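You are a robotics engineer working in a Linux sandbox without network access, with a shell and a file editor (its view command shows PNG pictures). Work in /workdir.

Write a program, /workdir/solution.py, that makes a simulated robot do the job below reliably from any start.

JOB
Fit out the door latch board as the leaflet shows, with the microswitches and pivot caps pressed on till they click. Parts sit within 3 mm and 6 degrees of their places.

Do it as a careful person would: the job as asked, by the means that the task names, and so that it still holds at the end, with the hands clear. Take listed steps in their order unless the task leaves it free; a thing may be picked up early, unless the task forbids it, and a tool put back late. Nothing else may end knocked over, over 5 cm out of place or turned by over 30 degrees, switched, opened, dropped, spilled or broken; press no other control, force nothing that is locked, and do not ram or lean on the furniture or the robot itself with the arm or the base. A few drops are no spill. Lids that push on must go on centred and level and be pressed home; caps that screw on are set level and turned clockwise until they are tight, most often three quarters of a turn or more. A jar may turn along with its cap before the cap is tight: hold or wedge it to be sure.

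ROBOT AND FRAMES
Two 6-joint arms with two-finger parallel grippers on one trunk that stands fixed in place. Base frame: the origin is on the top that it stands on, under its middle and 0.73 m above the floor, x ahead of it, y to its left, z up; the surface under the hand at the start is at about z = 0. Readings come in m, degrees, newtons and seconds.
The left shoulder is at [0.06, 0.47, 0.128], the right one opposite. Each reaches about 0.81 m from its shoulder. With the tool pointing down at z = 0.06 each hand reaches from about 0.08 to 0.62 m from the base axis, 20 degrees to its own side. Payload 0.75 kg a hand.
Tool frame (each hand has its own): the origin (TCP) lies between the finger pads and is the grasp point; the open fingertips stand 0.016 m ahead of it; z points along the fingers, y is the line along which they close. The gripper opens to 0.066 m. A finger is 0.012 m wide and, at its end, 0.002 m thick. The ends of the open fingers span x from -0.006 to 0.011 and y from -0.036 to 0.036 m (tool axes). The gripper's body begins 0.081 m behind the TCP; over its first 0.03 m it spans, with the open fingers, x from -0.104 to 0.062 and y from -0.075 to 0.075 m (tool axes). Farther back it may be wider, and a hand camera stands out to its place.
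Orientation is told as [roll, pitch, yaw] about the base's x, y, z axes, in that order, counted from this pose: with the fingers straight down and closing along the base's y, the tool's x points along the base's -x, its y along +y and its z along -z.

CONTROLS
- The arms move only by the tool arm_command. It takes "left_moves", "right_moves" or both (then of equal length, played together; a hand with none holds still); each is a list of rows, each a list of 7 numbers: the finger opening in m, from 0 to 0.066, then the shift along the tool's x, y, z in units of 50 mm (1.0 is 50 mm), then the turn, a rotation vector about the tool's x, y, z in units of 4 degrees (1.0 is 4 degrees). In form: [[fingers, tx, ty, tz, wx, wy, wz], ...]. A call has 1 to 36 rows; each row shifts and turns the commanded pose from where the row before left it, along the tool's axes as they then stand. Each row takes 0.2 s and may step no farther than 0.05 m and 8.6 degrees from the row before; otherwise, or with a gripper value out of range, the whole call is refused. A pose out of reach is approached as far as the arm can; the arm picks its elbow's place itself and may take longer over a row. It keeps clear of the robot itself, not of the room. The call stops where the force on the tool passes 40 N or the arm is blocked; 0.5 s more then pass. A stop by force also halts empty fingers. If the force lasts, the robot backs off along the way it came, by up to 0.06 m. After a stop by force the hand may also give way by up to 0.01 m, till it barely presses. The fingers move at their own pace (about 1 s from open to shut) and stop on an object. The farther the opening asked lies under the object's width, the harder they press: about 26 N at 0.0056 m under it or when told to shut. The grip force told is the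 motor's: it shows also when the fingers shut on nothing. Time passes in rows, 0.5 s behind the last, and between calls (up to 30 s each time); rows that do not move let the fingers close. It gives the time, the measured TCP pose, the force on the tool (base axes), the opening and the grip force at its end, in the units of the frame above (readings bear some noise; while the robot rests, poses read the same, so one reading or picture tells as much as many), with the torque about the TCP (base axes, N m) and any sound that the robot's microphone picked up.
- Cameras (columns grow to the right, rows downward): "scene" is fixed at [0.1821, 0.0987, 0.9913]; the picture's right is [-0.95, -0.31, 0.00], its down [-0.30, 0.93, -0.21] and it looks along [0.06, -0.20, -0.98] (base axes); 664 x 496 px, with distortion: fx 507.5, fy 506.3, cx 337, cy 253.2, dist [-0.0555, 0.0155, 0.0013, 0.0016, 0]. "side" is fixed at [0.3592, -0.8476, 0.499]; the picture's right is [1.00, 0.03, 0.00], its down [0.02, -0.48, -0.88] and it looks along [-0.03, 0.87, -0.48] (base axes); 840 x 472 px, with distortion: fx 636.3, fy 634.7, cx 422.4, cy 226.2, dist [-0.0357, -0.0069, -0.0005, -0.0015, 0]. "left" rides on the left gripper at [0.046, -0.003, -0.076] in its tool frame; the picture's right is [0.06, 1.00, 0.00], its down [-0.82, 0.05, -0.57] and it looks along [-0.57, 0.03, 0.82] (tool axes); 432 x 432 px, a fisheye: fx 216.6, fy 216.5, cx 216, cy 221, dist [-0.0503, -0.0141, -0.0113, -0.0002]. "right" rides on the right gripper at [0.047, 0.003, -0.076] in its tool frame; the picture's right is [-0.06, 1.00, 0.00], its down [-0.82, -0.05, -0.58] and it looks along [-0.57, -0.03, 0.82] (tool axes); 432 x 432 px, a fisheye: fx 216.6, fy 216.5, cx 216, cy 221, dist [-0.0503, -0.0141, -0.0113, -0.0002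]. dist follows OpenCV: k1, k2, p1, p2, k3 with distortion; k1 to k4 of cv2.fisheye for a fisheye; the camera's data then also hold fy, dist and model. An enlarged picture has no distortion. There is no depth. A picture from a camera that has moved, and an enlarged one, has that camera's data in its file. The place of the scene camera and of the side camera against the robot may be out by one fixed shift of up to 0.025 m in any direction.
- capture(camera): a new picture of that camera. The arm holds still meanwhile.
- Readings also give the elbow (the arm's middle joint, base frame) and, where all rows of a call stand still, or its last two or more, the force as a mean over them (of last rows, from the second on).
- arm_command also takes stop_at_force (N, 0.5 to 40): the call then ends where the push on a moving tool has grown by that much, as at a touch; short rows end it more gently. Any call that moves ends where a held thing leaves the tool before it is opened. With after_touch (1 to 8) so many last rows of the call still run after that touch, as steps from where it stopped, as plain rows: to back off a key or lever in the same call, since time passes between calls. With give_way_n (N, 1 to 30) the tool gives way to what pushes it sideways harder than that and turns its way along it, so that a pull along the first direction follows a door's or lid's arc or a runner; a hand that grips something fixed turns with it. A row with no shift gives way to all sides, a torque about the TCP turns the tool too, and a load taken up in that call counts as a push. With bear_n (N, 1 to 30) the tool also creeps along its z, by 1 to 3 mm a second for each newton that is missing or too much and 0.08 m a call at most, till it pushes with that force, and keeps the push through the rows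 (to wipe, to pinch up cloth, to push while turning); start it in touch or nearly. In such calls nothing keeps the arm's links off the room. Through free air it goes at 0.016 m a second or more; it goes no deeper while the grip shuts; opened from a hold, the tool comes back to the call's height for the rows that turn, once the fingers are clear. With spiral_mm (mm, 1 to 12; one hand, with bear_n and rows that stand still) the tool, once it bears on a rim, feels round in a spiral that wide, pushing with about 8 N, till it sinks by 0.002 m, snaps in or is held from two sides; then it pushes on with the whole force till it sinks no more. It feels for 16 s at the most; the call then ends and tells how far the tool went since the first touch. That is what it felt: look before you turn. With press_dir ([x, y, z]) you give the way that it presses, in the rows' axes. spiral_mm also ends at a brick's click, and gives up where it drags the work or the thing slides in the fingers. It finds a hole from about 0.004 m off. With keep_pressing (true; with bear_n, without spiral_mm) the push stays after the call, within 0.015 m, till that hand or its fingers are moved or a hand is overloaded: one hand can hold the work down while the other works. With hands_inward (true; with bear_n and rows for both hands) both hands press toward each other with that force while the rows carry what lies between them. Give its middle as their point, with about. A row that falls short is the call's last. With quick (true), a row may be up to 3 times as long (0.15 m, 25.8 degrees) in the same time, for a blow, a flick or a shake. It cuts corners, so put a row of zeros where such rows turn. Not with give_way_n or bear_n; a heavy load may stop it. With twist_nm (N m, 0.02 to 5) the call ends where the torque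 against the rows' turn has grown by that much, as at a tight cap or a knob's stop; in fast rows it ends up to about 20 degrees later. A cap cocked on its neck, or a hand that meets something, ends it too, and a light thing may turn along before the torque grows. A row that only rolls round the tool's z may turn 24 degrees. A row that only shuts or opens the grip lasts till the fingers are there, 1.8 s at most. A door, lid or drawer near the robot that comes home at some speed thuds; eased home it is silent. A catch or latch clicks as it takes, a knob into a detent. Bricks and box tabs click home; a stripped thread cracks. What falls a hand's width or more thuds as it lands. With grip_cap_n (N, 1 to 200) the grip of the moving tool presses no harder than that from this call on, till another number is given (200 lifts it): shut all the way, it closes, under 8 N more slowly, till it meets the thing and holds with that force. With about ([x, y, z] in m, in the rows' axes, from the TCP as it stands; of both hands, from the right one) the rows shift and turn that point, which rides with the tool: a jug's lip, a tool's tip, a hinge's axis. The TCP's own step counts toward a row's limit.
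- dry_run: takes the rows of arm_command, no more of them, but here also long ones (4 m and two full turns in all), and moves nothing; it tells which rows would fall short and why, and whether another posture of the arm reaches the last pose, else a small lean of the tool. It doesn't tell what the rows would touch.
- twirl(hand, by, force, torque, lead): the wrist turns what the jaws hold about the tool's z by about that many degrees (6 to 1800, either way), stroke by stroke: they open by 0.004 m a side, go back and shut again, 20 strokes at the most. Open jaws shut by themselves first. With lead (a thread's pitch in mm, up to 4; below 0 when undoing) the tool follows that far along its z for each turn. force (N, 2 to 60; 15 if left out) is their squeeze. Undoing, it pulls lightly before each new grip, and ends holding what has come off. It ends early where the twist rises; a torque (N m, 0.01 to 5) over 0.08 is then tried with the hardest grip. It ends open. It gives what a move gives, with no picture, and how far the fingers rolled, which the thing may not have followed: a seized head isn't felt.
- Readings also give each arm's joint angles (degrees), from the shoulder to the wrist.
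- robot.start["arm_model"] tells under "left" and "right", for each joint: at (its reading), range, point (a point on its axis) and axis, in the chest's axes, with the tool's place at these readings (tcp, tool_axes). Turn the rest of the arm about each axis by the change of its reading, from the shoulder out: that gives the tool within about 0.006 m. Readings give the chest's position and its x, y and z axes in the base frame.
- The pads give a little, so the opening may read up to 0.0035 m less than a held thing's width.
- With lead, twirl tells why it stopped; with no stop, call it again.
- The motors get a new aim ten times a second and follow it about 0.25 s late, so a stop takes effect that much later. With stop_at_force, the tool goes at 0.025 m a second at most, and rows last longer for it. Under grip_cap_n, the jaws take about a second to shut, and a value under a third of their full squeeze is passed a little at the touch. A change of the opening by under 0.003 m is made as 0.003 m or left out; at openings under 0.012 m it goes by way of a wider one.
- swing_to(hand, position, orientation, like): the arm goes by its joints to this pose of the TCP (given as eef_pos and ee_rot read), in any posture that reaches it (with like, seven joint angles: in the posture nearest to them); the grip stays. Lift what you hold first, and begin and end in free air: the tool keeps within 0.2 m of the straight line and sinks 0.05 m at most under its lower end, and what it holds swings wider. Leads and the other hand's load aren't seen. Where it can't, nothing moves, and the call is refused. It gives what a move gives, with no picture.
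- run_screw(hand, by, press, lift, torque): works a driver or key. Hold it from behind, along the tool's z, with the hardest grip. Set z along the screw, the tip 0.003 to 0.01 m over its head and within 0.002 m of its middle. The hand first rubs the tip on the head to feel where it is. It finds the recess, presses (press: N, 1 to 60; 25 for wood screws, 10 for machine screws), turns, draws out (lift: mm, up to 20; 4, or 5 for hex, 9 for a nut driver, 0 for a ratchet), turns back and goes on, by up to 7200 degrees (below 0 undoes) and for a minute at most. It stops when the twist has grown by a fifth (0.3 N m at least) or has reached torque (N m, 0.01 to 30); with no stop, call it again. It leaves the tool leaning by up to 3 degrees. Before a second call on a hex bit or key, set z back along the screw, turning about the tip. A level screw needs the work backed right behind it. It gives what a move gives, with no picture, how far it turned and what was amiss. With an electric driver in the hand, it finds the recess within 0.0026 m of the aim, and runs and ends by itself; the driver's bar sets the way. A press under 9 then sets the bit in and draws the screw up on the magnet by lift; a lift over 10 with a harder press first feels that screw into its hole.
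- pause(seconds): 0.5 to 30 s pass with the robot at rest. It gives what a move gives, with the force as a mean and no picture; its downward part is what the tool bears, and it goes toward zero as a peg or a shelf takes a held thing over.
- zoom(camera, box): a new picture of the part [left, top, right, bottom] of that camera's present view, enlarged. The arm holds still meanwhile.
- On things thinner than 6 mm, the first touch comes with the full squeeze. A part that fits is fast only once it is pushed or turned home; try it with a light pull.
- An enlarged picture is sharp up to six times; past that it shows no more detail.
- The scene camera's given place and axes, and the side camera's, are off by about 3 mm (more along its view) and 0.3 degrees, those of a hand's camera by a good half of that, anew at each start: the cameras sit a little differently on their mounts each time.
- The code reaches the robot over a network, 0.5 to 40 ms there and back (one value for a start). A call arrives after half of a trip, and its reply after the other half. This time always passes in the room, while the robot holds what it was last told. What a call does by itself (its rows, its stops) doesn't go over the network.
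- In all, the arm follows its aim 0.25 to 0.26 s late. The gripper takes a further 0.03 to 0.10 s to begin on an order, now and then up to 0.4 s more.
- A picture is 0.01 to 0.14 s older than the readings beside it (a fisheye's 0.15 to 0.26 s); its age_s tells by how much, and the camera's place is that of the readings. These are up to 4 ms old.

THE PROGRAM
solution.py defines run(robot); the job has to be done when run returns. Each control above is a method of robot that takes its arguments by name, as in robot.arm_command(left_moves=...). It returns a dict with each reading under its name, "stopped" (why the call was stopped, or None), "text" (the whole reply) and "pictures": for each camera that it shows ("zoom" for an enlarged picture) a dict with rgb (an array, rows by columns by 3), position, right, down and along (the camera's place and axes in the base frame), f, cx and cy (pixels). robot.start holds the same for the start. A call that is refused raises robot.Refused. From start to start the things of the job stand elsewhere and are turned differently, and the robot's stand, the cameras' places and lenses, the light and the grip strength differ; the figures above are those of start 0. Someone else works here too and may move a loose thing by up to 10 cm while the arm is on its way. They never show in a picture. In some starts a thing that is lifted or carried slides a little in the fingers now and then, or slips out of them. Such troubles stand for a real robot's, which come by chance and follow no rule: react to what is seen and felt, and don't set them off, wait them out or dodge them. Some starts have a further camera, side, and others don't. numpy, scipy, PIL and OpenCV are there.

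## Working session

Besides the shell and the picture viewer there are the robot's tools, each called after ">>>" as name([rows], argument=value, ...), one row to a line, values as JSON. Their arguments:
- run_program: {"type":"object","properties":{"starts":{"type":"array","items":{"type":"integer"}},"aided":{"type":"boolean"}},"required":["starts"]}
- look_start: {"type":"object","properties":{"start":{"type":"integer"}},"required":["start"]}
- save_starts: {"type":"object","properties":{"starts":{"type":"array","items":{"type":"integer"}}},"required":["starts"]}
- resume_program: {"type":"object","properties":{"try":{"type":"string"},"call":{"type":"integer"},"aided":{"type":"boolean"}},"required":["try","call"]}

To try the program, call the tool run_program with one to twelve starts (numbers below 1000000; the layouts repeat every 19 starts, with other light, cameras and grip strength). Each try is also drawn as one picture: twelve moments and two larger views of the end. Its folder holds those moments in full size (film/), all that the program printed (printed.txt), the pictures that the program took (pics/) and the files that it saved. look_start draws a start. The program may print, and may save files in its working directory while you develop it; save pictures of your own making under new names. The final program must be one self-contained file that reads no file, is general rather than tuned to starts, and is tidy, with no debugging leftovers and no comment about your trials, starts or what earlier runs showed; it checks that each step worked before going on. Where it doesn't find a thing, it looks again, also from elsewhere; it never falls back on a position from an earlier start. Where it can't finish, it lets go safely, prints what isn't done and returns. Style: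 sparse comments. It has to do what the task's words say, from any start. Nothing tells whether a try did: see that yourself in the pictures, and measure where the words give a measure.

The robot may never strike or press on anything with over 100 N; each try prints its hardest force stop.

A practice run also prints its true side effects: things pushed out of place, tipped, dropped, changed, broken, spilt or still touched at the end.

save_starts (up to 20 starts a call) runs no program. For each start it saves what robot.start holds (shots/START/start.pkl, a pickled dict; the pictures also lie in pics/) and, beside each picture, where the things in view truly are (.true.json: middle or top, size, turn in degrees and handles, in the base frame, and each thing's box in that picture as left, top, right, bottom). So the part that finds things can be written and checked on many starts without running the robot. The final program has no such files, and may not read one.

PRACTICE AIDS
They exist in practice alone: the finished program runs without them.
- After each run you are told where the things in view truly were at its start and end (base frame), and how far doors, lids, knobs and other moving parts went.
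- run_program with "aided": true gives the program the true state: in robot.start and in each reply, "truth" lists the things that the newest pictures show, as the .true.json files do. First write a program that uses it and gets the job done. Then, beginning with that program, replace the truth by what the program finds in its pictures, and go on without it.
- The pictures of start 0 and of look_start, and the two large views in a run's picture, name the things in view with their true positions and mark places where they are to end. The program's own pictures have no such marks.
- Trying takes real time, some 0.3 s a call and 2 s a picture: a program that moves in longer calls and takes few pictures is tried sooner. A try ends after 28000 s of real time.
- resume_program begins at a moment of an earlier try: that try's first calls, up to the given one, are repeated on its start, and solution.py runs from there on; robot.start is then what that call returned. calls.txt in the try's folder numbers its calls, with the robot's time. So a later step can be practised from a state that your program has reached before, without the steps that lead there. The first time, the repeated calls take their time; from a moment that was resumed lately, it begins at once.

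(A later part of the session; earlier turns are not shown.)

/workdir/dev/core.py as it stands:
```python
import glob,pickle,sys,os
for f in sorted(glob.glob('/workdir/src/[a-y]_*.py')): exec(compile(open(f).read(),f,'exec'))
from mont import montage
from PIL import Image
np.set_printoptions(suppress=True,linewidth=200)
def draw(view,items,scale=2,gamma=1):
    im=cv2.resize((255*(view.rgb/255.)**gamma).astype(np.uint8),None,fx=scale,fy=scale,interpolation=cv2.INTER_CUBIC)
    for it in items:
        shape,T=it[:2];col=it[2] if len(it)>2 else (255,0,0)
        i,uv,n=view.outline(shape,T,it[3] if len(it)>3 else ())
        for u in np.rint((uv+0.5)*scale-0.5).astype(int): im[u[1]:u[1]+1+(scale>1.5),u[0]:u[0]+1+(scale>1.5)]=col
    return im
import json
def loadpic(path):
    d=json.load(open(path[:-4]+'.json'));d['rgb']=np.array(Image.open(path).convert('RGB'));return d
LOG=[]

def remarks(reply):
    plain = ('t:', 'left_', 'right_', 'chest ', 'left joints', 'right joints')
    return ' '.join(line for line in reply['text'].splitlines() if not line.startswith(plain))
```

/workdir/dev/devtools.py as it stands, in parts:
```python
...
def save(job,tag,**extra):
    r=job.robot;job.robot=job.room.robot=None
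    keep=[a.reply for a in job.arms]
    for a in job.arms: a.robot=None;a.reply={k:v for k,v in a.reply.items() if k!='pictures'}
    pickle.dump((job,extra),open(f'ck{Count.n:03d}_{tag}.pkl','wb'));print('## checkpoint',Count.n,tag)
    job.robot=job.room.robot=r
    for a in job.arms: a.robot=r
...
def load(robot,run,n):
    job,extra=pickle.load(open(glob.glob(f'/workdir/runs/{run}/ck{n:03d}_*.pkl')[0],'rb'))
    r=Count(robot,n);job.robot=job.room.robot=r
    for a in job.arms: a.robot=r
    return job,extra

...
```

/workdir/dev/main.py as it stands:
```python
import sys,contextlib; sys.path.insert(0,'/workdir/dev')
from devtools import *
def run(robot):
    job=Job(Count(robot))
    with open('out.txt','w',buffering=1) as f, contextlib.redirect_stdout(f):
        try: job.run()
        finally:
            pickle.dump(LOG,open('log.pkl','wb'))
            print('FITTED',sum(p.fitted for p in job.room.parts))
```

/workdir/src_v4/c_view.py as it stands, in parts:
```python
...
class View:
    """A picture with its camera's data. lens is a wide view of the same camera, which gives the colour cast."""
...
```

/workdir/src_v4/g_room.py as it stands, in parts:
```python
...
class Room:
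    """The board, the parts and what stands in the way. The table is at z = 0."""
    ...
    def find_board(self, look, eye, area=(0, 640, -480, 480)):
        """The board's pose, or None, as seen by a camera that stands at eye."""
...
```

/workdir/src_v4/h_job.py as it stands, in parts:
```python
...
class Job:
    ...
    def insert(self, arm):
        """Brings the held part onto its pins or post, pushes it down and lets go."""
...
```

>>> run_program(starts=[6001,6002,6003,6004,6005,6006,6007,6008,6009,6010,6011,6012])

```text
start 6001: the program ran to its end; ended at 1776 s after 994 calls; force stops 0; side effects: none; picture: runs/037_start6001/film.png
truly, at the start (base frame, m): orange latch lever middle [0.109, -0.326, 0.007], turned 110.0 degrees; yellow latch lever middle [0.263, 0.136, 0.007], turned 89.0 degrees; grey microswitch middle [0.214, -0.026, 0.006], turned 13.0 degrees; red microswitch middle [0.451, -0.404, 0.006], turned 100.0 degrees; blue microswitch middle [0.379, 0.144, 0.006], turned 126.0 degrees; pivot cap middle [0.222, -0.068, 0.006], turned 166.0 degrees; pivot cap middle [0.319, -0.374, 0.006], turned -142.0 degrees; fan wheel middle [0.374, 0.281, 0.024], turned -90.0 degrees; leaflet middle [0.592, -0.126, 0.133], turned -76.0 degrees; terminal cover middle [0.259, 0.29, 0.007], turned -90.0 degrees; diode carton middle [0.639, -0.44, 0.025], turned -99.0 degrees; coupler carton middle [0.629, -0.57, 0.03], turned -87.0 degrees; orange thrust collar middle [0.259, 0.345, 0.004], turned -90.0 degrees; blue spacer middle [0.259, 0.39, 0.01], turned -90.0 degrees; thumb nut middle [0.389, 0.38, 0.01], turned -90.0 degrees
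truly, at the end (base frame, m): orange latch lever middle [0.351, -0.017, 0.023], turned -90.0 degrees; yellow latch lever middle [0.351, -0.14, 0.023], turned -90.0 degrees; grey microswitch middle [0.378, -0.007, 0.025], turned -90.0 degrees; red microswitch middle [0.36, -0.093, 0.025], turned -90.0 degrees; blue microswitch middle [0.378, -0.169, 0.025], turned -90.0 degrees; pivot cap middle [0.222, -0.068, 0.006], turned 166.0 degrees; pivot cap middle [0.319, -0.374, 0.006], turned -142.0 degrees; blue spacer middle [0.259, 0.435, 0.01], turned -90.0 degrees; blue spacer middle [0.259, 0.39, 0.01], turned -90.0 degrees; orange thrust collar middle [0.259, 0.345, 0.004], turned -90.0 degrees; gold bearing strap middle [0.324, 0.41, 0.006], turned -95.0 degrees; terminal cover middle [0.259, 0.29, 0.007], turned -90.0 degrees; thumb nut middle [0.389, 0.435, 0.01], turned -90.0 degrees; thumb nut middle [0.389, 0.38, 0.01], turned -90.0 degrees; fan bracket middle [0.354, 0.56, 0.049], turned -90.0 degrees; fan wheel middle [0.374, 0.281, 0.024], turned -90.0 degrees
grey microswitch: it is not where it was
grey microswitch: it is not where it was
red microswitch: it is not where it was
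red microswitch: it is not where it was
red microswitch: the fingers missed it
blue microswitch: it is not where it was
blue microswitch: it is not where it was
orange latch lever: it is not where it was
orange latch lever: it is not where it was
yellow latch lever: it is not where it was
yellow latch lever: it is not where it was
first pivot cap: it is not where it was
first pivot cap: it is not where it was
first pivot cap: the fingers cannot get at it
first pivot cap: the fingers cannot get at it
first pivot cap: the fingers cannot get at it
first pivot cap: it is not where it was
first pivot cap: the fingers cannot get at it
first pivot cap: it is not where it was
first pivot cap: the fingers cannot get at it
first pivot cap: the fingers cannot get at it
first pivot cap: it is not where it was
first pivot cap: the fingers cannot get at it
first pivot cap: the fingers cannot get at it
first pivot cap: the fingers cannot get at it
first pivot cap: the fingers cannot get at it
first pivot cap: the fingers cannot get at it
Not done: first pivot cap, second pivot cap

start 6002: the program ran to its end; ended at 648 s after 580 calls; force stops 0; side effects: none; picture: runs/037_start6002/film.png
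truly, at the start (base frame, m): orange latch lever middle [0.296, -0.268, 0.007], turned -66.0 degrees; yellow latch lever middle [0.279, 0.137, 0.007], turned -137.0 degrees; grey microswitch middle [0.258, 0.037, 0.006], turned -10.0 degrees; red microswitch middle [0.47, 0.016, 0.006], turned 30.0 degrees; blue microswitch middle [0.17, 0.118, 0.006], turned 140.0 degrees; pivot cap middle [0.488, -0.226, 0.006], turned -16.0 degrees; pivot cap middle [0.173, -0.058, 0.006], turned -1.0 degrees; fan wheel middle [0.374, 0.331, 0.024], turned -90.0 degrees; terminal cover middle [0.259, 0.34, 0.007], turned -90.0 degrees; leaflet middle [0.656, 0.0, 0.133], turned -87.0 degrees; orange thrust collar middle [0.259, 0.395, 0.004], turned -90.0 degrees
truly, at the end (base frame, m): orange latch lever middle [0.352, 0.033, 0.023], turned -90.0 degrees; yellow latch lever middle [0.351, -0.089, 0.023], turned -90.0 degrees; grey microswitch middle [0.378, 0.043, 0.025], turned -90.0 degrees; red microswitch middle [0.36, -0.043, 0.025], turned -90.0 degrees; blue microswitch middle [0.379, -0.119, 0.025], turned -90.0 degrees; pivot cap middle [0.345, 0.01, 0.037], turned -101.0 degrees; pivot cap middle [0.345, -0.082, 0.037], turned -91.0 degrees; blue spacer middle [0.259, 0.44, 0.01], turned -90.0 degrees; blue spacer middle [0.259, 0.485, 0.01], turned -90.0 degrees; orange thrust collar middle [0.259, 0.395, 0.004], turned -90.0 degrees; terminal cover middle [0.259, 0.34, 0.007], turned -90.0 degrees; gold bearing strap middle [0.324, 0.46, 0.006], turned -95.0 degrees; fan wheel middle [0.374, 0.331, 0.024], turned -90.0 degrees; thumb nut middle [0.389, 0.43, 0.01], turned -90.0 degrees; thumb nut middle [0.389, 0.485, 0.01], turned -90.0 degrees; fan bracket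 middle [0.354, 0.61, 0.049], turned -90.0 degrees
The latch board is fitted out.

start 6003: the program ran to its end; ended at 714 s after 636 calls; force stops 0; side effects: none; picture: runs/037_start6003/film.png
truly, at the start (base frame, m): orange latch lever middle [0.275, -0.115, 0.007], turned -16.0 degrees; yellow latch lever middle [0.117, 0.218, 0.007], turned 16.0 degrees; grey microswitch middle [0.217, 0.05, 0.006], turned 29.0 degrees; red microswitch middle [0.094, 0.017, 0.006], turned -60.0 degrees; blue microswitch middle [0.425, 0.324, 0.006], turned 132.0 degrees; pivot cap middle [0.502, -0.067, 0.006], turned 52.0 degrees; pivot cap middle [0.304, -0.2, 0.006], turned -54.0 degrees; fan wheel middle [0.374, 0.431, 0.024], turned -90.0 degrees; terminal cover middle [0.259, 0.44, 0.007], turned -90.0 degrees; leaflet middle [0.673, 0.08, 0.133], turned -92.0 degrees; orange thrust collar middle [0.259, 0.495, 0.004], turned -90.0 degrees
truly, at the end (base frame, m): orange latch lever middle [0.351, 0.133, 0.023], turned -90.0 degrees; yellow latch lever middle [0.352, 0.01, 0.023], turned -90.0 degrees; grey microswitch middle [0.378, 0.143, 0.025], turned -90.0 degrees; red microswitch middle [0.36, 0.056, 0.025], turned -90.0 degrees; blue microswitch middle [0.379, -0.019, 0.025], turned -90.0 degrees; pivot cap middle [0.345, 0.11, 0.037], turned -32.0 degrees; pivot cap middle [0.345, 0.018, 0.037], turned -141.0 degrees; terminal cover middle [0.259, 0.44, 0.007], turned -90.0 degrees; orange thrust collar middle [0.259, 0.495, 0.004], turned -90.0 degrees; blue spacer middle [0.259, 0.54, 0.01], turned -90.0 degrees; fan wheel middle [0.374, 0.431, 0.024], turned -90.0 degrees; blue spacer middle [0.259, 0.585, 0.01],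 turned -90.0 degrees; gold bearing strap middle [0.324, 0.56, 0.006], turned -95.0 degrees; thumb nut middle [0.389, 0.53, 0.01], turned -90.0 degrees; thumb nut middle [0.389, 0.585, 0.01], turned -90.0 degrees; fan bracket middle [0.354, 0.71, 0.049], turned -90.0 degrees
first pivot cap: it is not where it was
The latch board is fitted out.

start 6004: the program ran to its end; ended at 602 s after 534 calls; force stops 0; side effects: none; picture: runs/037_start6004/film.png
truly, at the start (base frame, m): orange latch lever middle [0.469, -0.186, 0.007], turned 71.0 degrees; yellow latch lever middle [0.178, -0.028, 0.007], turned 116.0 degrees; grey microswitch middle [0.295, 0.135, 0.006], turned 68.0 degrees; red microswitch middle [0.148, -0.175, 0.006], turned 32.0 degrees; blue microswitch middle [0.442, 0.171, 0.006], turned 56.0 degrees; pivot cap middle [0.488, -0.047, 0.006], turned -14.0 degrees; pivot cap middle [0.193, -0.365, 0.006], turned 98.0 degrees; fan wheel middle [0.374, 0.281, 0.024], turned -90.0 degrees; terminal cover middle [0.259, 0.29, 0.007], turned -90.0 degrees; diode carton middle [0.639, -0.44, 0.025], turned -99.0 degrees; orange thrust collar middle [0.259, 0.345, 0.004], turned -90.0 degrees; thumb nut middle [0.389, 0.38, 0.01], turned -90.0 degrees; leaflet middle [0.649, -0.091, 0.133], turned -98.0 degrees; coupler carton middle [0.629, -0.57, 0.03], turned -87.0 degrees; blue spacer middle [0.259, 0.39, 0.01], turned -90.0 degrees; gold bearing strap middle [0.324, 0.41, 0.006], turned -95.0 degrees
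truly, at the end (base frame, m): orange latch lever middle [0.352, -0.017, 0.023], turned -90.0 degrees; yellow latch lever middle [0.351, -0.14, 0.023], turned -90.0 degrees; grey microswitch middle [0.378, -0.007, 0.025], turned -90.0 degrees; red microswitch middle [0.36, -0.093, 0.025], turned -90.0 degrees; blue microswitch middle [0.378, -0.169, 0.025], turned -90.0 degrees; pivot cap middle [0.345, -0.04, 0.037], turned -96.0 degrees; pivot cap middle [0.345, -0.132, 0.037], turned 1.0 degrees; blue spacer middle [0.259, 0.435, 0.01], turned -90.0 degrees; blue spacer middle [0.259, 0.39, 0.01], turned -90.0 degrees; orange thrust collar middle [0.259, 0.345, 0.004], turned -90.0 degrees; gold bearing strap middle [0.324, 0.41, 0.006], turned -95.0 degrees; terminal cover middle [0.259, 0.29, 0.007], turned -90.0 degrees; fan bracket middle [0.354, 0.56, 0.049], turned -90.0 degrees; thumb nut middle [0.389, 0.435, 0.01], turned -90.0 degrees; thumb nut middle [0.389, 0.38, 0.01], turned -90.0 degrees; fan wheel middle [0.374, 0.281, 0.024], turned -90.0 degrees
The latch board is fitted out.

start 6005: the program ran to its end; ended at 605 s after 557 calls; force stops 0; side effects: none; picture: runs/037_start6005/film.png
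truly, at the start (base frame, m): orange latch lever middle [0.446, -0.112, 0.007], turned 119.0 degrees; yellow latch lever middle [0.454, 0.213, 0.007], turned -106.0 degrees; grey microswitch middle [0.236, 0.159, 0.006], turned 168.0 degrees; red microswitch middle [0.173, 0.127, 0.006], turned -53.0 degrees; blue microswitch middle [0.262, 0.016, 0.006], turned 145.0 degrees; pivot cap middle [0.38, -0.236, 0.006], turned 130.0 degrees; pivot cap middle [0.384, -0.166, 0.006], turned -96.0 degrees; leaflet middle [0.653, 0.125, 0.133], turned -89.0 degrees; fan wheel middle [0.374, 0.431, 0.024], turned -90.0 degrees; terminal cover middle [0.259, 0.44, 0.007], turned -90.0 degrees; diode carton middle [0.639, -0.29, 0.025], turned -99.0 degrees; orange thrust collar middle [0.259, 0.495, 0.004], turned -90.0 degrees
truly, at the end (base frame, m): orange latch lever middle [0.351, 0.133, 0.023], turned -90.0 degrees; yellow latch lever middle [0.351, 0.011, 0.023], turned -89.0 degrees; grey microswitch middle [0.378, 0.143, 0.025], turned -90.0 degrees; red microswitch middle [0.36, 0.057, 0.025], turned -90.0 degrees; blue microswitch middle [0.379, -0.019, 0.025], turned -90.0 degrees; pivot cap middle [0.345, 0.11, 0.037], turned 38.0 degrees; pivot cap middle [0.345, 0.018, 0.037], turned 171.0 degrees; terminal cover middle [0.259, 0.44, 0.007], turned -90.0 degrees; orange thrust collar middle [0.259, 0.495, 0.004], turned -90.0 degrees; blue spacer middle [0.259, 0.54, 0.01], turned -90.0 degrees; blue spacer middle [0.259, 0.585, 0.01], turned -90.0 degrees; fan wheel middle [0.374, 0.431, 0.024], turned -90.0 degrees; gold bearing strap middle [0.324, 0.56, 0.006], turned -95.0 degrees; thumb nut middle [0.389, 0.53, 0.01], turned -90.0 degrees; thumb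 nut middle [0.389, 0.585, 0.01], turned -90.0 degrees; fan bracket middle [0.354, 0.71, 0.049], turned -90.0 degrees
The latch board is fitted out.

start 6006: the program ran to its end; ended at 668 s after 607 calls; force stops 0; side effects: none; picture: runs/037_start6006/film.png
truly, at the start (base frame, m): orange latch lever middle [0.251, -0.2, 0.007], turned 6.0 degrees; yellow latch lever middle [0.223, 0.164, 0.007], turned 30.0 degrees; grey microswitch middle [0.155, 0.201, 0.006], turned -88.0 degrees; red microswitch middle [0.45, -0.143, 0.006], turned -78.0 degrees; blue microswitch middle [0.483, 0.108, 0.006], turned 73.0 degrees; pivot cap middle [0.144, 0.143, 0.006], turned 63.0 degrees; pivot cap middle [0.397, -0.118, 0.006], turned -66.0 degrees; fan wheel middle [0.374, 0.431, 0.024], turned -90.0 degrees; leaflet middle [0.645, 0.024, 0.133], turned -89.0 degrees; terminal cover middle [0.259, 0.44, 0.007], turned -90.0 degrees; diode carton middle [0.639, -0.29, 0.025], turned -99.0 degrees; orange thrust collar middle [0.259, 0.495, 0.004], turned -90.0 degrees; thumb nut middle [0.389, 0.53, 0.01], turned -90.0 degrees; blue spacer middle [0.259, 0.54, 0.01], turned -90.0 degrees; fuse carton middle [0.639, 0.39, 0.018], turned -84.0 degrees
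truly, at the end (base frame, m): orange latch lever middle [0.351, 0.133, 0.023], turned -90.0 degrees; yellow latch lever middle [0.352, 0.01, 0.023], turned -90.0 degrees; grey microswitch middle [0.378, 0.143, 0.025], turned -90.0 degrees; red microswitch middle [0.36, 0.057, 0.025], turned -90.0 degrees; blue microswitch middle [0.379, -0.019, 0.025], turned -90.0 degrees; pivot cap middle [0.345, 0.11, 0.037], turned -25.0 degrees; pivot cap middle [0.345, 0.018, 0.037], turned -159.0 degrees; terminal cover middle [0.259, 0.44, 0.007], turned -90.0 degrees; orange thrust collar middle [0.259, 0.495, 0.004], turned -90.0 degrees; blue spacer middle [0.259, 0.54, 0.01], turned -90.0 degrees; fan wheel middle [0.374, 0.431, 0.024], turned -90.0 degrees; gold bearing strap middle [0.324, 0.56, 0.006], turned -95.0 degrees; thumb nut middle [0.389, 0.53, 0.01], turned -90.0 degrees; thumb nut middle [0.389, 0.585, 0.01], turned -90.0 degrees; fan bracket middle [0.354, 0.71, 0.049], turned -90.0 degrees; new mica cover middle [0.389, -0.685, 0.006], turned -86.0 degrees
orange latch lever: it is not where it was
The latch board is fitted out.

start 6007: the program ran to its end; ended at 600 s after 551 calls; force stops 0; side effects: none; picture: runs/037_start6007/film.png
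truly, at the start (base frame, m): orange latch lever middle [0.477, -0.047, 0.007], turned 37.0 degrees; yellow latch lever middle [0.466, 0.112, 0.007], turned 30.0 degrees; grey microswitch middle [0.342, 0.215, 0.006], turned -120.0 degrees; red microswitch middle [0.466, -0.166, 0.006], turned -52.0 degrees; blue microswitch middle [0.224, -0.011, 0.006], turned 111.0 degrees; pivot cap middle [0.275, -0.015, 0.006], turned 16.0 degrees; pivot cap middle [0.517, -0.212, 0.006], turned 159.0 degrees; fan wheel middle [0.374, 0.381, 0.024], turned -90.0 degrees; terminal cover middle [0.259, 0.39, 0.007], turned -90.0 degrees; leaflet middle [0.651, 0.022, 0.133], turned -89.0 degrees; orange thrust collar middle [0.259, 0.445, 0.004], turned -90.0 degrees; thumb nut middle [0.389, 0.48, 0.01], turned -90.0 degrees; fuse carton middle [0.639, 0.34, 0.018], turned -84.0 degrees; blue spacer middle [0.259, 0.49, 0.01], turned -90.0 degrees; gold bearing strap middle [0.324, 0.51, 0.006], turned -95.0 degrees; thumb nut middle [0.389, 0.535, 0.01], turned -90.0 degrees
truly, at the end (base frame, m): orange latch lever middle [0.351, 0.084, 0.023], turned -90.0 degrees; yellow latch lever middle [0.351, -0.04, 0.023], turned -90.0 degrees; grey microswitch middle [0.378, 0.093, 0.025], turned -90.0 degrees; red microswitch middle [0.36, 0.007, 0.025], turned -90.0 degrees; blue microswitch middle [0.379, -0.069, 0.025], turned -90.0 degrees; pivot cap middle [0.345, 0.06, 0.037], turned -66.0 degrees; pivot cap middle [0.345, -0.032, 0.037], turned 70.0 degrees; blue spacer middle [0.259, 0.49, 0.01], turned -90.0 degrees; orange thrust collar middle [0.259, 0.445, 0.004], turned -90.0 degrees; terminal cover middle [0.259, 0.39, 0.007], turned -90.0 degrees; blue spacer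 middle [0.259, 0.535, 0.01], turned -90.0 degrees; gold bearing strap middle [0.324, 0.51, 0.006], turned -95.0 degrees; fan wheel middle [0.374, 0.381, 0.024], turned -90.0 degrees; thumb nut middle [0.389, 0.48, 0.01], turned -90.0 degrees; thumb nut middle [0.389, 0.535, 0.01], turned -90.0 degrees; fan bracket middle [0.354, 0.66, 0.049], turned -90.0 degrees
The latch board is fitted out.

start 6008: the program ran to its end; ended at 723 s after 663 calls; force stops 0; side effects: none; picture: runs/037_start6008/film.png
truly, at the start (base frame, m): orange latch lever middle [0.417, 0.011, 0.007], turned 106.0 degrees; yellow latch lever middle [0.213, -0.042, 0.007], turned -89.0 degrees; grey microswitch middle [0.1, 0.017, 0.006], turned 83.0 degrees; red microswitch middle [0.28, -0.281, 0.006], turned 173.0 degrees; blue microswitch middle [0.406, 0.091, 0.006], turned 47.0 degrees; pivot cap middle [0.402, -0.195, 0.006], turned -173.0 degrees; pivot cap middle [0.263, -0.399, 0.006], turned 152.0 degrees; diode carton middle [0.589, -0.39, 0.025], turned -99.0 degrees; coupler carton middle [0.579, -0.52, 0.03], turned -87.0 degrees; foot carton middle [0.689, -0.38, 0.025], turned -86.0 degrees; leaflet middle [0.624, -0.034, 0.133], turned -88.0 degrees; fan wheel middle [0.324, 0.331, 0.024], turned -90.0 degrees; grommet carton middle [0.679, -0.5, 0.02], turned -100.0 degrees; terminal cover middle [0.209, 0.34, 0.007], turned -90.0 degrees; fuse carton middle [0.589, 0.29, 0.018], turned -84.0 degrees; orange thrust collar middle [0.209, 0.395, 0.004], turned -90.0 degrees
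truly, at the end (base frame, m): orange latch lever middle [0.301, 0.033, 0.023], turned -90.0 degrees; yellow latch lever middle [0.301, -0.089, 0.023], turned -90.0 degrees; grey microswitch middle [0.328, 0.043, 0.025], turned -90.0 degrees; red microswitch middle [0.31, -0.043, 0.025], turned -90.0 degrees; blue microswitch middle [0.329, -0.119, 0.025], turned -90.0 degrees; pivot cap middle [0.295, 0.01, 0.037], turned 96.0 degrees; pivot cap middle [0.295, -0.082, 0.037], turned 66.0 degrees; blue spacer middle [0.209, 0.44, 0.01], turned -90.0 degrees; blue spacer middle [0.209, 0.485, 0.01], turned -90.0 degrees; orange thrust collar middle [0.209, 0.395, 0.004], turned -90.0 degrees; gold bearing strap middle [0.274, 0.46, 0.006], turned -95.0 degrees; terminal cover middle [0.209, 0.34, 0.007], turned -90.0 degrees; thumb nut middle [0.339, 0.43, 0.01], turned -90.0 degrees; fan wheel middle [0.324, 0.331, 0.024], turned -90.0 degrees; thumb nut middle [0.339, 0.485, 0.01], turned -90.0 degrees; fan bracket middle [0.304, 0.61, 0.049], turned -90.0 degrees
grey microswitch: it is not where it was
The latch board is fitted out.

start 6009: the program ran to its end; ended at 759 s after 678 calls; force stops 0; side effects: none; picture: runs/037_start6009/film.png
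truly, at the start (base frame, m): orange latch lever middle [0.47, -0.178, 0.007], turned 161.0 degrees; yellow latch lever middle [0.366, 0.229, 0.007], turned -168.0 degrees; grey microswitch middle [0.44, 0.201, 0.006], turned -147.0 degrees; red microswitch middle [0.223, -0.086, 0.006], turned 175.0 degrees; blue microswitch middle [0.24, 0.212, 0.006], turned -167.0 degrees; pivot cap middle [0.12, -0.024, 0.006], turned 2.0 degrees; pivot cap middle [0.276, -0.143, 0.006], turned -134.0 degrees; fan wheel middle [0.374, 0.381, 0.024], turned -90.0 degrees; terminal cover middle [0.259, 0.39, 0.007], turned -90.0 degrees; thumb nut middle [0.389, 0.48, 0.01], turned -90.0 degrees; orange thrust collar middle [0.259, 0.445, 0.004], turned -90.0 degrees; fuse carton middle [0.639, 0.34, 0.018], turned -84.0 degrees; blue spacer middle [0.259, 0.49, 0.01], turned -90.0 degrees; leaflet middle [0.646, 0.035, 0.133], turned -93.0 degrees; gold bearing strap middle [0.324, 0.51, 0.006], turned -95.0 degrees; thumb nut middle [0.389, 0.535, 0.01], turned -90.0 degrees
truly, at the end (base frame, m): orange latch lever middle [0.352, 0.083, 0.023], turned -91.0 degrees; yellow latch lever middle [0.351, -0.039, 0.023], turned -90.0 degrees; grey microswitch middle [0.379, 0.093, 0.025], turned -90.0 degrees; red microswitch middle [0.36, 0.006, 0.025], turned -90.0 degrees; blue microswitch middle [0.379, -0.069, 0.025], turned -90.0 degrees; pivot cap middle [0.345, 0.06, 0.037], turned -84.0 degrees; pivot cap middle [0.345, -0.032, 0.037], turned 125.0 degrees; terminal cover middle [0.259, 0.39, 0.007], turned -90.0 degrees; orange thrust collar middle [0.259, 0.445, 0.004], turned -90.0 degrees; blue spacer middle [0.259, 0.49, 0.01], turned -90.0 degrees; blue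 spacer middle [0.259, 0.535, 0.01], turned -90.0 degrees; fan wheel middle [0.374, 0.381, 0.024], turned -90.0 degrees; gold bearing strap middle [0.324, 0.51, 0.006], turned -95.0 degrees; thumb nut middle [0.389, 0.48, 0.01], turned -90.0 degrees; thumb nut middle [0.389, 0.535, 0.01], turned -90.0 degrees; fan bracket middle [0.354, 0.66, 0.049], turned -90.0 degrees
orange latch lever: it is not where it was
The latch board is fitted out.

start 6010: the program ran to its end; ended at 493 s after 464 calls; force stops 0; side effects: none; picture: runs/037_start6010/film.png
truly, at the start (base frame, m): orange latch lever middle [0.172, -0.041, 0.007], turned 157.0 degrees; yellow latch lever middle [0.448, -0.123, 0.007], turned 97.0 degrees; grey microswitch middle [0.245, 0.131, 0.006], turned 11.0 degrees; red microswitch middle [0.436, -0.22, 0.006], turned 163.0 degrees; blue microswitch middle [0.24, 0.058, 0.006], turned -168.0 degrees; pivot cap middle [0.39, -0.254, 0.006], turned 31.0 degrees; pivot cap middle [0.421, -0.341, 0.006], turned 86.0 degrees; fan wheel middle [0.374, 0.331, 0.024], turned -90.0 degrees; leaflet middle [0.645, -0.046, 0.133], turned -89.0 degrees; terminal cover middle [0.259, 0.34, 0.007], turned -90.0 degrees; orange thrust collar middle [0.259, 0.395, 0.004], turned -90.0 degrees; diode carton middle [0.639, -0.39, 0.025], turned -99.0 degrees; thumb nut middle [0.389, 0.43, 0.01], turned -90.0 degrees; fuse carton middle [0.639, 0.29, 0.018], turned -84.0 degrees; blue spacer middle [0.259, 0.44, 0.01], turned -90.0 degrees; gold bearing strap middle [0.324, 0.46, 0.006], turned -95.0 degrees
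truly, at the end (base frame, m): orange latch lever middle [0.351, 0.034, 0.023], turned -90.0 degrees; yellow latch lever middle [0.351, -0.09, 0.023], turned -90.0 degrees; grey microswitch middle [0.379, 0.043, 0.025], turned -90.0 degrees; red microswitch middle [0.36, -0.044, 0.025], turned -90.0 degrees; blue microswitch middle [0.379, -0.119, 0.025], turned -90.0 degrees; pivot cap middle [0.345, -0.082, 0.037], turned -63.0 degrees; pivot cap middle [0.345, 0.01, 0.037], turned 1.0 degrees; blue spacer middle [0.259, 0.44, 0.01], turned -90.0 degrees; orange thrust collar middle [0.259, 0.395, 0.004], turned -90.0 degrees; blue spacer middle [0.259, 0.485, 0.01], turned -90.0 degrees; terminal cover middle [0.259, 0.34, 0.007], turned -90.0 degrees; gold bearing strap middle [0.324, 0.46, 0.006], turned -95.0 degrees; fan wheel middle [0.374, 0.331, 0.024], turned -90.0 degrees; thumb nut middle [0.389, 0.43, 0.01], turned -90.0 degrees; thumb nut middle [0.389, 0.485, 0.01], turned -90.0 degrees; fan bracket middle [0.354, 0.61, 0.049], turned -90.0 degrees
The latch board is fitted out.

start 6011: the program ran to its end; ended at 676 s after 589 calls; force stops 0; side effects: none; picture: runs/037_start6011/film.png
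truly, at the start (base frame, m): orange latch lever middle [0.288, -0.336, 0.007], turned -127.0 degrees; yellow latch lever middle [0.387, 0.183, 0.007], turned -109.0 degrees; grey microswitch middle [0.119, -0.111, 0.006], turned -114.0 degrees; red microswitch middle [0.36, -0.26, 0.006], turned 28.0 degrees; blue microswitch middle [0.218, 0.132, 0.006], turned 44.0 degrees; pivot cap middle [0.17, -0.153, 0.006], turned 70.0 degrees; pivot cap middle [0.193, -0.001, 0.006], turned 136.0 degrees; leaflet middle [0.581, 0.007, 0.133], turned -84.0 degrees; diode carton middle [0.589, -0.39, 0.025], turned -99.0 degrees; coupler carton middle [0.579, -0.52, 0.03], turned -87.0 degrees; fan wheel middle [0.324, 0.331, 0.024], turned -90.0 degrees; terminal cover middle [0.209, 0.34, 0.007], turned -90.0 degrees; foot carton middle [0.689, -0.38, 0.025], turned -86.0 degrees; fuse carton middle [0.589, 0.29, 0.018], turned -84.0 degrees; grommet carton middle [0.679, -0.5, 0.02], turned -100.0 degrees; orange thrust collar middle [0.209, 0.395, 0.004], turned -90.0 degrees
truly, at the end (base frame, m): orange latch lever middle [0.302, 0.033, 0.023], turned -90.0 degrees; yellow latch lever middle [0.301, -0.089, 0.023], turned -90.0 degrees; grey microswitch middle [0.328, 0.043, 0.025], turned -90.0 degrees; red microswitch middle [0.31, -0.043, 0.025], turned -90.0 degrees; blue microswitch middle [0.329, -0.119, 0.025], turned -90.0 degrees; pivot cap middle [0.295, -0.082, 0.037], turned -28.0 degrees; pivot cap middle [0.295, 0.01, 0.037], turned 47.0 degrees; blue spacer middle [0.209, 0.44, 0.01], turned -90.0 degrees; orange thrust collar middle [0.209, 0.395, 0.004], turned -90.0 degrees; blue spacer middle [0.209, 0.485, 0.01], turned -90.0 degrees;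 terminal cover middle [0.209, 0.34, 0.007], turned -90.0 degrees; gold bearing strap middle [0.274, 0.46, 0.006], turned -95.0 degrees; fan wheel middle [0.324, 0.331, 0.024], turned -90.0 degrees; thumb nut middle [0.339, 0.43, 0.01], turned -90.0 degrees; thumb nut middle [0.339, 0.485, 0.01], turned -90.0 degrees; fan bracket middle [0.304, 0.61, 0.049], turned -90.0 degrees
grey microswitch: it is not where it was
The latch board is fitted out.

start 6012: the program ran to its end; ended at 571 s after 533 calls; force stops 0; side effects: none; picture: runs/037_start6012/film.png
truly, at the start (base frame, m): orange latch lever middle [0.285, -0.257, 0.007], turned -98.0 degrees; yellow latch lever middle [0.207, -0.092, 0.007], turned -99.0 degrees; grey microswitch middle [0.401, 0.144, 0.006], turned -66.0 degrees; red microswitch middle [0.482, -0.034, 0.006], turned 19.0 degrees; blue microswitch middle [0.414, 0.213, 0.006], turned -165.0 degrees; pivot cap middle [0.451, -0.12, 0.006], turned 70.0 degrees; pivot cap middle [0.237, -0.169, 0.006], turned -43.0 degrees; fan wheel middle [0.374, 0.331, 0.024], turned -90.0 degrees; terminal cover middle [0.259, 0.34, 0.007], turned -90.0 degrees; orange thrust collar middle [0.259, 0.395, 0.004], turned -90.0 degrees; leaflet middle [0.658, -0.105, 0.133], turned -90.0 degrees; thumb nut middle [0.389, 0.43, 0.01], turned -90.0 degrees; blue spacer middle [0.259, 0.44, 0.01], turned -90.0 degrees; gold bearing strap middle [0.324, 0.46, 0.006], turned -95.0 degrees; blue spacer middle [0.259, 0.485, 0.01], turned -90.0 degrees; thumb nut middle [0.389, 0.485, 0.01], turned -90.0 degrees
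truly, at the end (base frame, m): orange latch lever middle [0.351, 0.033, 0.023], turned -90.0 degrees; yellow latch lever middle [0.351, -0.089, 0.023], turned -90.0 degrees; grey microswitch middle [0.378, 0.043, 0.025], turned -90.0 degrees; red microswitch middle [0.36, -0.043, 0.025], turned -90.0 degrees; blue microswitch middle [0.378, -0.119, 0.025], turned -90.0 degrees; pivot cap middle [0.345, 0.01, 0.037], turned -31.0 degrees; pivot cap middle [0.345, -0.082, 0.037], turned -125.0 degrees; blue spacer middle [0.259, 0.44, 0.01], turned -90.0 degrees; blue spacer middle [0.259, 0.485, 0.01], turned -90.0 degrees; orange thrust collar middle [0.259, 0.395, 0.004], turned -90.0 degrees; terminal cover middle [0.259, 0.34, 0.007], turned -90.0 degrees; gold bearing strap middle [0.324, 0.46, 0.006], turned -95.0 degrees; fan wheel middle [0.374, 0.331, 0.024], turned -90.0 degrees; thumb nut middle [0.389, 0.43, 0.01], turned -90.0 degrees; thumb nut middle [0.389, 0.485, 0.01], turned -90.0 degrees; fan bracket middle [0.354, 0.61, 0.049], turned -90.0 degrees
The latch board is fitted out.
```

```bash
cd /workdir; ls runs/037_start6001/pics | head -30 | tr '\n' ' '; head -30 runs/037_start6001/calls.txt | tr '\n' ';'; python - <<'EOF'
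import json,glob
f=sorted(glob.glob('runs/037_start6001/pics/*scene*.json'))
print(f[:3]);print(json.load(open(f[0])))
EOF
cp dev/main.py solution.py
```

```text
000_left.json 000_left.png 000_right.json 000_right.png 000_scene.json 000_scene.png 000_side.json 000_side.png 004_scene.json 004_scene.png 005_zoom.json 005_zoom.png 006_zoom.json 006_zoom.png 007_zoom.json 007_zoom.png 011_left.json 011_left.png 013_scene.json 013_scene.png 014_zoom.json 014_zoom.png 015_zoom.json 015_zoom.png 016_zoom.json 016_zoom.png 017_scene.json 017_scene.png 018_scene.json 018_scene.png 1 4.4 s arm_command;2 6.3 s arm_command;3 6.4 s capture;4 6.8 s zoom;5 6.9 s zoom;6 6.9 s zoom;7 10.6 s arm_command;8 11.7 s pause;9 11.7 s capture;10 15.6 s arm_command;11 15.6 s capture;12 15.8 s zoom;13 15.8 s zoom;14 15.8 s zoom;15 16.4 s capture;16 16.4 s capture;17 16.8 s zoom;18 17.1 s capture;19 17.4 s zoom;20 17.7 s capture;21 18.0 s zoom;22 18.2 s capture;23 18.6 s zoom;24 18.8 s capture;25 19.1 s zoom;26 19.4 s capture;27 19.7 s zoom;28 19.8 s capture;29 20.2 s zoom;30 25.0 s arm_command;['runs/037_start6001/pics/000_scene.json', 'runs/037_start6001/pics/004_scene.json', 'runs/037_start6001/pics/013_scene.json']
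{'position': [0.0355, -0.8626, 1.133], 'right': [0.9674, -0.2532, 0.0], 'down': [-0.1976, -0.7551, -0.6251], 'along': [0.1583, 0.6047, -0.7805], 'f': 637.3, 'cx': 337.0, 'cy': 253.2, 'fy': 635.8, 'dist': [-0.0555, 0.0155, 0.0013, 0.0016, 0], 'model': 'radial', 'age_s': 0.096}
```

>>> run_program(starts=[6001], aided=true)

```text
start 6001: the program ran to its end; ended at 632 s after 585 calls; force stops 0; side effects: none; picture: runs/038_start6001/film.png
truly, at the start (base frame, m): orange latch lever middle [0.109, -0.326, 0.007], turned 110.0 degrees; yellow latch lever middle [0.263, 0.136, 0.007], turned 89.0 degrees; grey microswitch middle [0.214, -0.026, 0.006], turned 13.0 degrees; red microswitch middle [0.451, -0.404, 0.006], turned 100.0 degrees; blue microswitch middle [0.379, 0.144, 0.006], turned 126.0 degrees; pivot cap middle [0.222, -0.068, 0.006], turned 166.0 degrees; pivot cap middle [0.319, -0.374, 0.006], turned -142.0 degrees; fan wheel middle [0.374, 0.281, 0.024], turned -90.0 degrees; leaflet middle [0.592, -0.126, 0.133], turned -76.0 degrees; terminal cover middle [0.259, 0.29, 0.007], turned -90.0 degrees; diode carton middle [0.639, -0.44, 0.025], turned -99.0 degrees; coupler carton middle [0.629, -0.57, 0.03], turned -87.0 degrees; orange thrust collar middle [0.259, 0.345, 0.004], turned -90.0 degrees; blue spacer middle [0.259, 0.39, 0.01], turned -90.0 degrees; thumb nut middle [0.389, 0.38, 0.01], turned -90.0 degrees
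truly, at the end (base frame, m): orange latch lever middle [0.352, -0.016, 0.023], turned -90.0 degrees; yellow latch lever middle [0.351, -0.139, 0.023], turned -90.0 degrees; grey microswitch middle [0.379, -0.007, 0.025], turned -90.0 degrees; red microswitch middle [0.36, -0.094, 0.025], turned -90.0 degrees; blue microswitch middle [0.378, -0.169, 0.025], turned -90.0 degrees; pivot cap middle [0.345, -0.04, 0.037], turned 77.0 degrees; pivot cap middle [0.345, -0.132, 0.037], turned 125.0 degrees; blue spacer middle [0.259, 0.435, 0.01], turned -90.0 degrees; blue spacer middle [0.259, 0.39, 0.01], turned -90.0 degrees; orange thrust collar middle [0.259, 0.345, 0.004], turned -90.0 degrees; gold bearing strap middle [0.324, 0.41, 0.006], turned -95.0 degrees; fan bracket middle [0.354, 0.56, 0.049], turned -90.0 degrees; terminal cover middle [0.259, 0.29, 0.007], turned -90.0 degrees; thumb nut middle [0.389, 0.435, 0.01], turned -90.0 degrees; thumb nut middle [0.389, 0.38, 0.01], turned -90.0 degrees; fan wheel middle [0.374, 0.281, 0.024], turned -90.0 degrees
```

```bash
cd /workdir && head -40 runs/038_start6001/out.txt | cut -c1-150; head -12 runs/038_start6001/calls.txt | tr '\n' ';'; python - <<'EOF'
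import sys; sys.path.insert(0,'dev')
from PIL import Image
p='runs/037_start6001/pics/'
ims=[Image.open(p+n).convert('RGB') for n in ('004_scene.png','005_zoom.png','014_zoom.png','011_left.png')]
W=Image.new('RGB',(1328,992))
for k,im in enumerate(ims): W.paste(im,((k%2)*664,(k//2)*496))
W.save('v/m6001.png')
EOF
```

```text
board 0.55 [ 356.4 -112.4   26.9   -1.     0.9  -89.7]
board 0.78 [341.4 -81.9  -2.7  -1.6   0.4 -90.6]
board 0.63 [ 360.3 -103.5   14.9   -0.5    1.1  -89.6]
   find grey microswitch [212. -46.] 0.95 True [ 5. -1.]
   find red microswitch [ 460. -422.] 0.93 True [-6.  0.]
   find blue microswitch [382. 118.] 0.98 True [-2.  4.]
   find orange latch lever [ 122. -358.] 0.75 True [-8. 12.]
   find orange latch lever [260. 266.] 0.44 False [-2. 24.]
   find orange latch lever [260. 318.] 0.47 False [-3. 20.]
   find orange latch lever [326. 404.] 0.29 False [ -4. -31.]
   find orange latch lever [322. 366.] 0.36 False [1. 6.]
   find orange latch lever [392. 426.] 0.36 False [ 2. 37.]
   find orange latch lever [394. 368.] 0.33 False [-3. 15.]
   find orange latch lever [266. 126.] 0.52 False [11.  3.]
   find yellow latch lever [268. 122.] 0.8 True [-4. -8.]
   find first pivot cap [224. -92.] 0.95 True [1. 3.]
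   find second pivot cap [ 322. -398.] 0.96 True [1. 5.]
   fingers 0.58 [ 2.3  0.2 -3.5 -0.1 -0.   0. ]
   cal 0.76 [ -4.  -28.7  -1.7   1.2  -3.    1.2]
   cal 0.81 [ 0.4 -0.5  1.5  0.2  0.3  0. ]
   cal 0.87 [-0.8 -1.5 -0.5  0.4 -0.5  0.1]
   cal 0.82 [-0.3 -0.3 -0.1 -0.  -0.1  0. ]
   cal 0.86 [-0.9 -0.  -0.   0.  -0.3  0.1]
   cal 0.83 [-0.7  0.2 -0.8 -0.1 -0.2 -0.1]
   trim [ -6.9 -31.2  -0.2   0.2  -0.    0.2  -3.2  -0.2   1.5  -0.1   0.   -0.   -0.1  -0.1   0. ] [0.4 0.5 0.4 0.1 0.2 0.2] [0.76 0.81 0.87 0.82 0.8
   fingers 0.55 [ 0.3 -1.5 -2.4  0.  -0.1  0.1]
   cal 0.82 [ 16.3 -15.8   6.6  -3.7   0.2   0.1]
   cal 0.84 [-13.8  -2.2  -2.8   0.3  -3.8   0.4]
   cal 0.85 [-3.9  0.6 -0.1 -0.1 -0.8 -0.1]
   cal 0.88 [-0.9  2.9 -0.4 -0.5 -0.2 -0.1]
   cal 0.85 [-0.9  0.1 -0.   0.1 -0.   0.1]
   cal 0.83 [-0.9 -0.6 -0.7  0.1 -0.3  0. ]
   trim [  1.1 -18.4  -0.3   1.5  -0.1  -0.1  -5.3   0.    2.5  -0.2   0.2  -0.1  -0.1   0.1  -0.1] [0.2 0.2 0.2 0.4 0.3 0.3] [0.83 0.84 0.85 0.88 0.8
## checkpoint 90 cal
grey microswitch [ -57. -143.    6.] tilt 0 right direct 0.0 lean 0 aside 0 pinch (4, 0, 4) 18 32
   lying 0.87 [-0.9 -2.   1.5 -0.  -0.  -0.2]
   lying 0.0 [ 11.3  -4.8  -1.7   0.    0.  173.2]
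grey microswitch: it is not where it was
## checkpoint 97 setback
   find grey microswitch [262. -54.] 0.95 True [ 4. -2.]
1 4.4 s arm_command;2 6.3 s arm_command;3 6.3 s capture;4 6.7 s zoom;5 6.8 s zoom;6 6.8 s zoom;7 10.4 s arm_command;8 11.4 s pause;9 11.4 s capture;10 15.3 s arm_command;11 15.3 s capture;12 15.5 s zoom;
```

View /workdir/v/m6001.png

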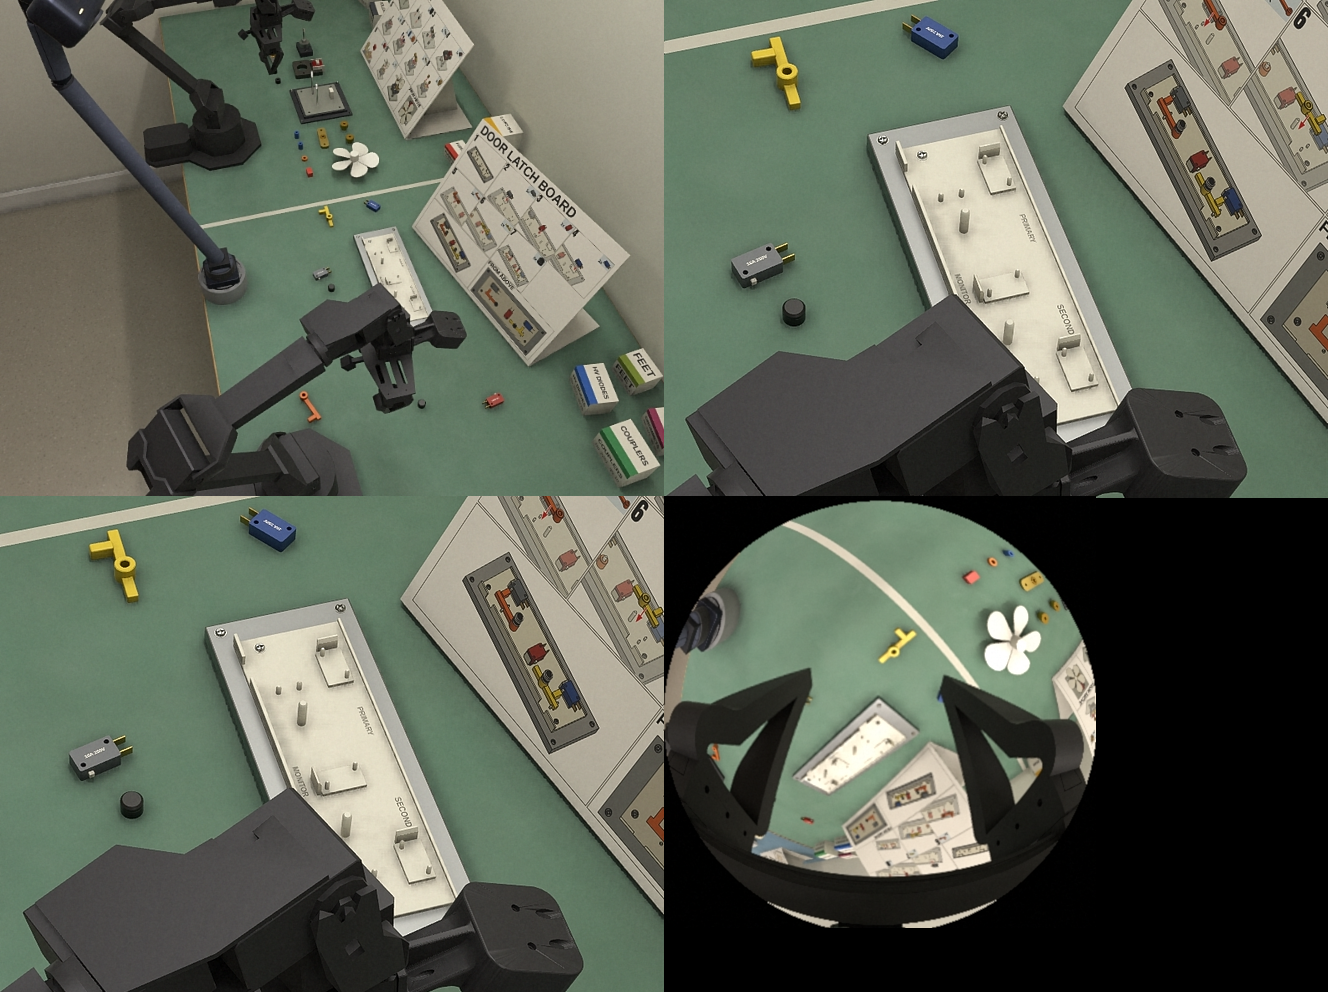

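```bash
cd /workdir/dev && export OMP_NUM_THREADS=1 && cat > t40.py <<'EOF'
from devtools import *
d='/workdir/runs/037_start6001/pics/'
class R: start={'pictures':{'scene':loadpic(d+'000_scene.png')}}
room=Room(R)
def seq(names,lens):
    it=iter(names)
    return lambda X=None,half=None: View(loadpic(d+next(it)),lens)
print(room.find_board(seq(['004_scene.png','005_zoom.png','006_zoom.png','007_zoom.png'],room.lens),room.eye) is not None)
v=View(loadpic(d+'011_left.png'))
print(room.find_board(seq(['011_left.png'],v),v.T) is not None)
print(room.find_board(seq(['013_scene.png','014_zoom.png','015_zoom.png','016_zoom.png'],room.lens),room.eye,np.repeat((341,-82),2)+(-120,120,-200,200)) is not None)
EOF
python t40.py; python - <<'EOF'
import glob,json,numpy as np
P=[]
for f in sorted(glob.glob('/workdir/shots/*/pics/000_scene.json')+glob.glob('/workdir/runs/0[23]*/pics/000_scene.json')):
    d=json.load(open(f));P.append((tuple(np.round(d['position'],2)),f.split('/')[3].split('start')[-1]))
P=dict(P)
print(len(P))
for p,n in sorted(P.items(),key=lambda kv:kv[0][1]):
    if abs(p[1])>0.35 or p[0]>0.6 or p[0]<-0.1: print(n,[float(x) for x in p],end='; ')
EOF
ls /workdir/shots | wc -l; ls /workdir/shots/1004 /workdir/shots/1004/pics
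```

```text
board 0.54 [ 357.4 -110.    23.9   -0.9    0.9  -89.7]
False
board 0.78 [340.5 -81.9  -2.9  -1.7   0.3 -90.5]
True
board 0.61 [ 359.1 -106.1   18.6   -0.7    1.1  -89.7]
True
137
6001 [0.04, -0.86, 1.13]; 5051 [0.27, -0.79, 0.74]; 1004 [0.61, -0.47, 0.86]; 2011 [-0.21, -0.22, 1.32]; 4011 [-0.2, -0.02, 1.27]; 1023 [-0.16, -0.01, 1.08]; 2008 [-0.11, 0.02, 1.33]; 1036 [-0.2, 0.09, 1.29]; 4006 [-0.15, 0.15, 1.08]; 16 [-0.14, 0.19, 1.08]; 5022 [-0.16, 0.4, 0.7]; 5028 [0.42, 0.66, 0.71]; 3005 [0.45, 0.68, 0.61]; 59
/workdir/shots/1004:
pics
start.pkl

/workdir/shots/1004/pics:
000_left.json
000_left.png
000_left.true.json
000_right.json
000_right.png
000_right.true.json
000_scene.json
000_scene.png
000_scene.true.json
000_side.json
000_side.png
000_side.true.json
```

```bash
cd /workdir && awk '$1>=84 && $1<=215 && ($4=="zoom"||$4=="capture"||$4=="swing_to")' runs/037_start6001/calls.txt | awk '{printf "%s:%s ", $1, substr($4,1,2)}'; echo; ls runs/037_start6001/pics/*.png | xargs -n1 basename | sed 's/.png//' | awk -F_ '$1>=28 && $1<=260' | tr '\n' ' '
```

```text
87:zo 88:sw 93:sw 95:ca 96:zo 100:zo 101:sw 106:sw 108:ca 111:zo 115:zo 118:zo 127:zo 135:zo 136:ca 137:zo 165:ca 166:zo 167:zo 173:zo 174:sw 179:sw 181:ca 182:zo 186:zo 187:sw 191:sw 193:ca 196:zo 199:zo 203:zo 207:zo 
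028_scene 029_zoom 030_scene 031_zoom 035_left 036_zoom 037_left 038_zoom 042_left 043_zoom 047_left 048_zoom 052_left 053_zoom 057_left 058_zoom 062_left 063_zoom 068_right 069_zoom 070_right 072_zoom 075_right 076_zoom 080_right 081_zoom 085_right 086_zoom 089_right 090_zoom 094_right 095_zoom 102_zoom 111_scene 112_zoom 117_zoom 126_scene 129_zoom 134_zoom 137_zoom 147_zoom 156_zoom 157_right 158_zoom 189_right 190_zoom 191_zoom 198_zoom 207_scene 208_zoom 212_zoom 220_scene 223_zoom 227_zoom 232_zoom 236_zoom 258_scene 
```

```bash
cd /workdir && python - <<'EOF'
from PIL import Image, ImageDraw
p='runs/037_start6001/pics/'
names='068_right 069_zoom 070_right 075_right 080_right 085_right 089_right 094_right 102_zoom 117_zoom 129_zoom 134_zoom'.split()
W=Image.new('RGB',(4*360,3*360))
for k,n in enumerate(names):
    im=Image.open(p+n+'.png').convert('RGB').resize((360,360));ImageDraw.Draw(im).text((4,4),n,fill=(255,0,0));W.paste(im,((k%4)*360,(k//4)*360))
W.save('v/m6001b.png')
EOF
```

```text
(no output)
```

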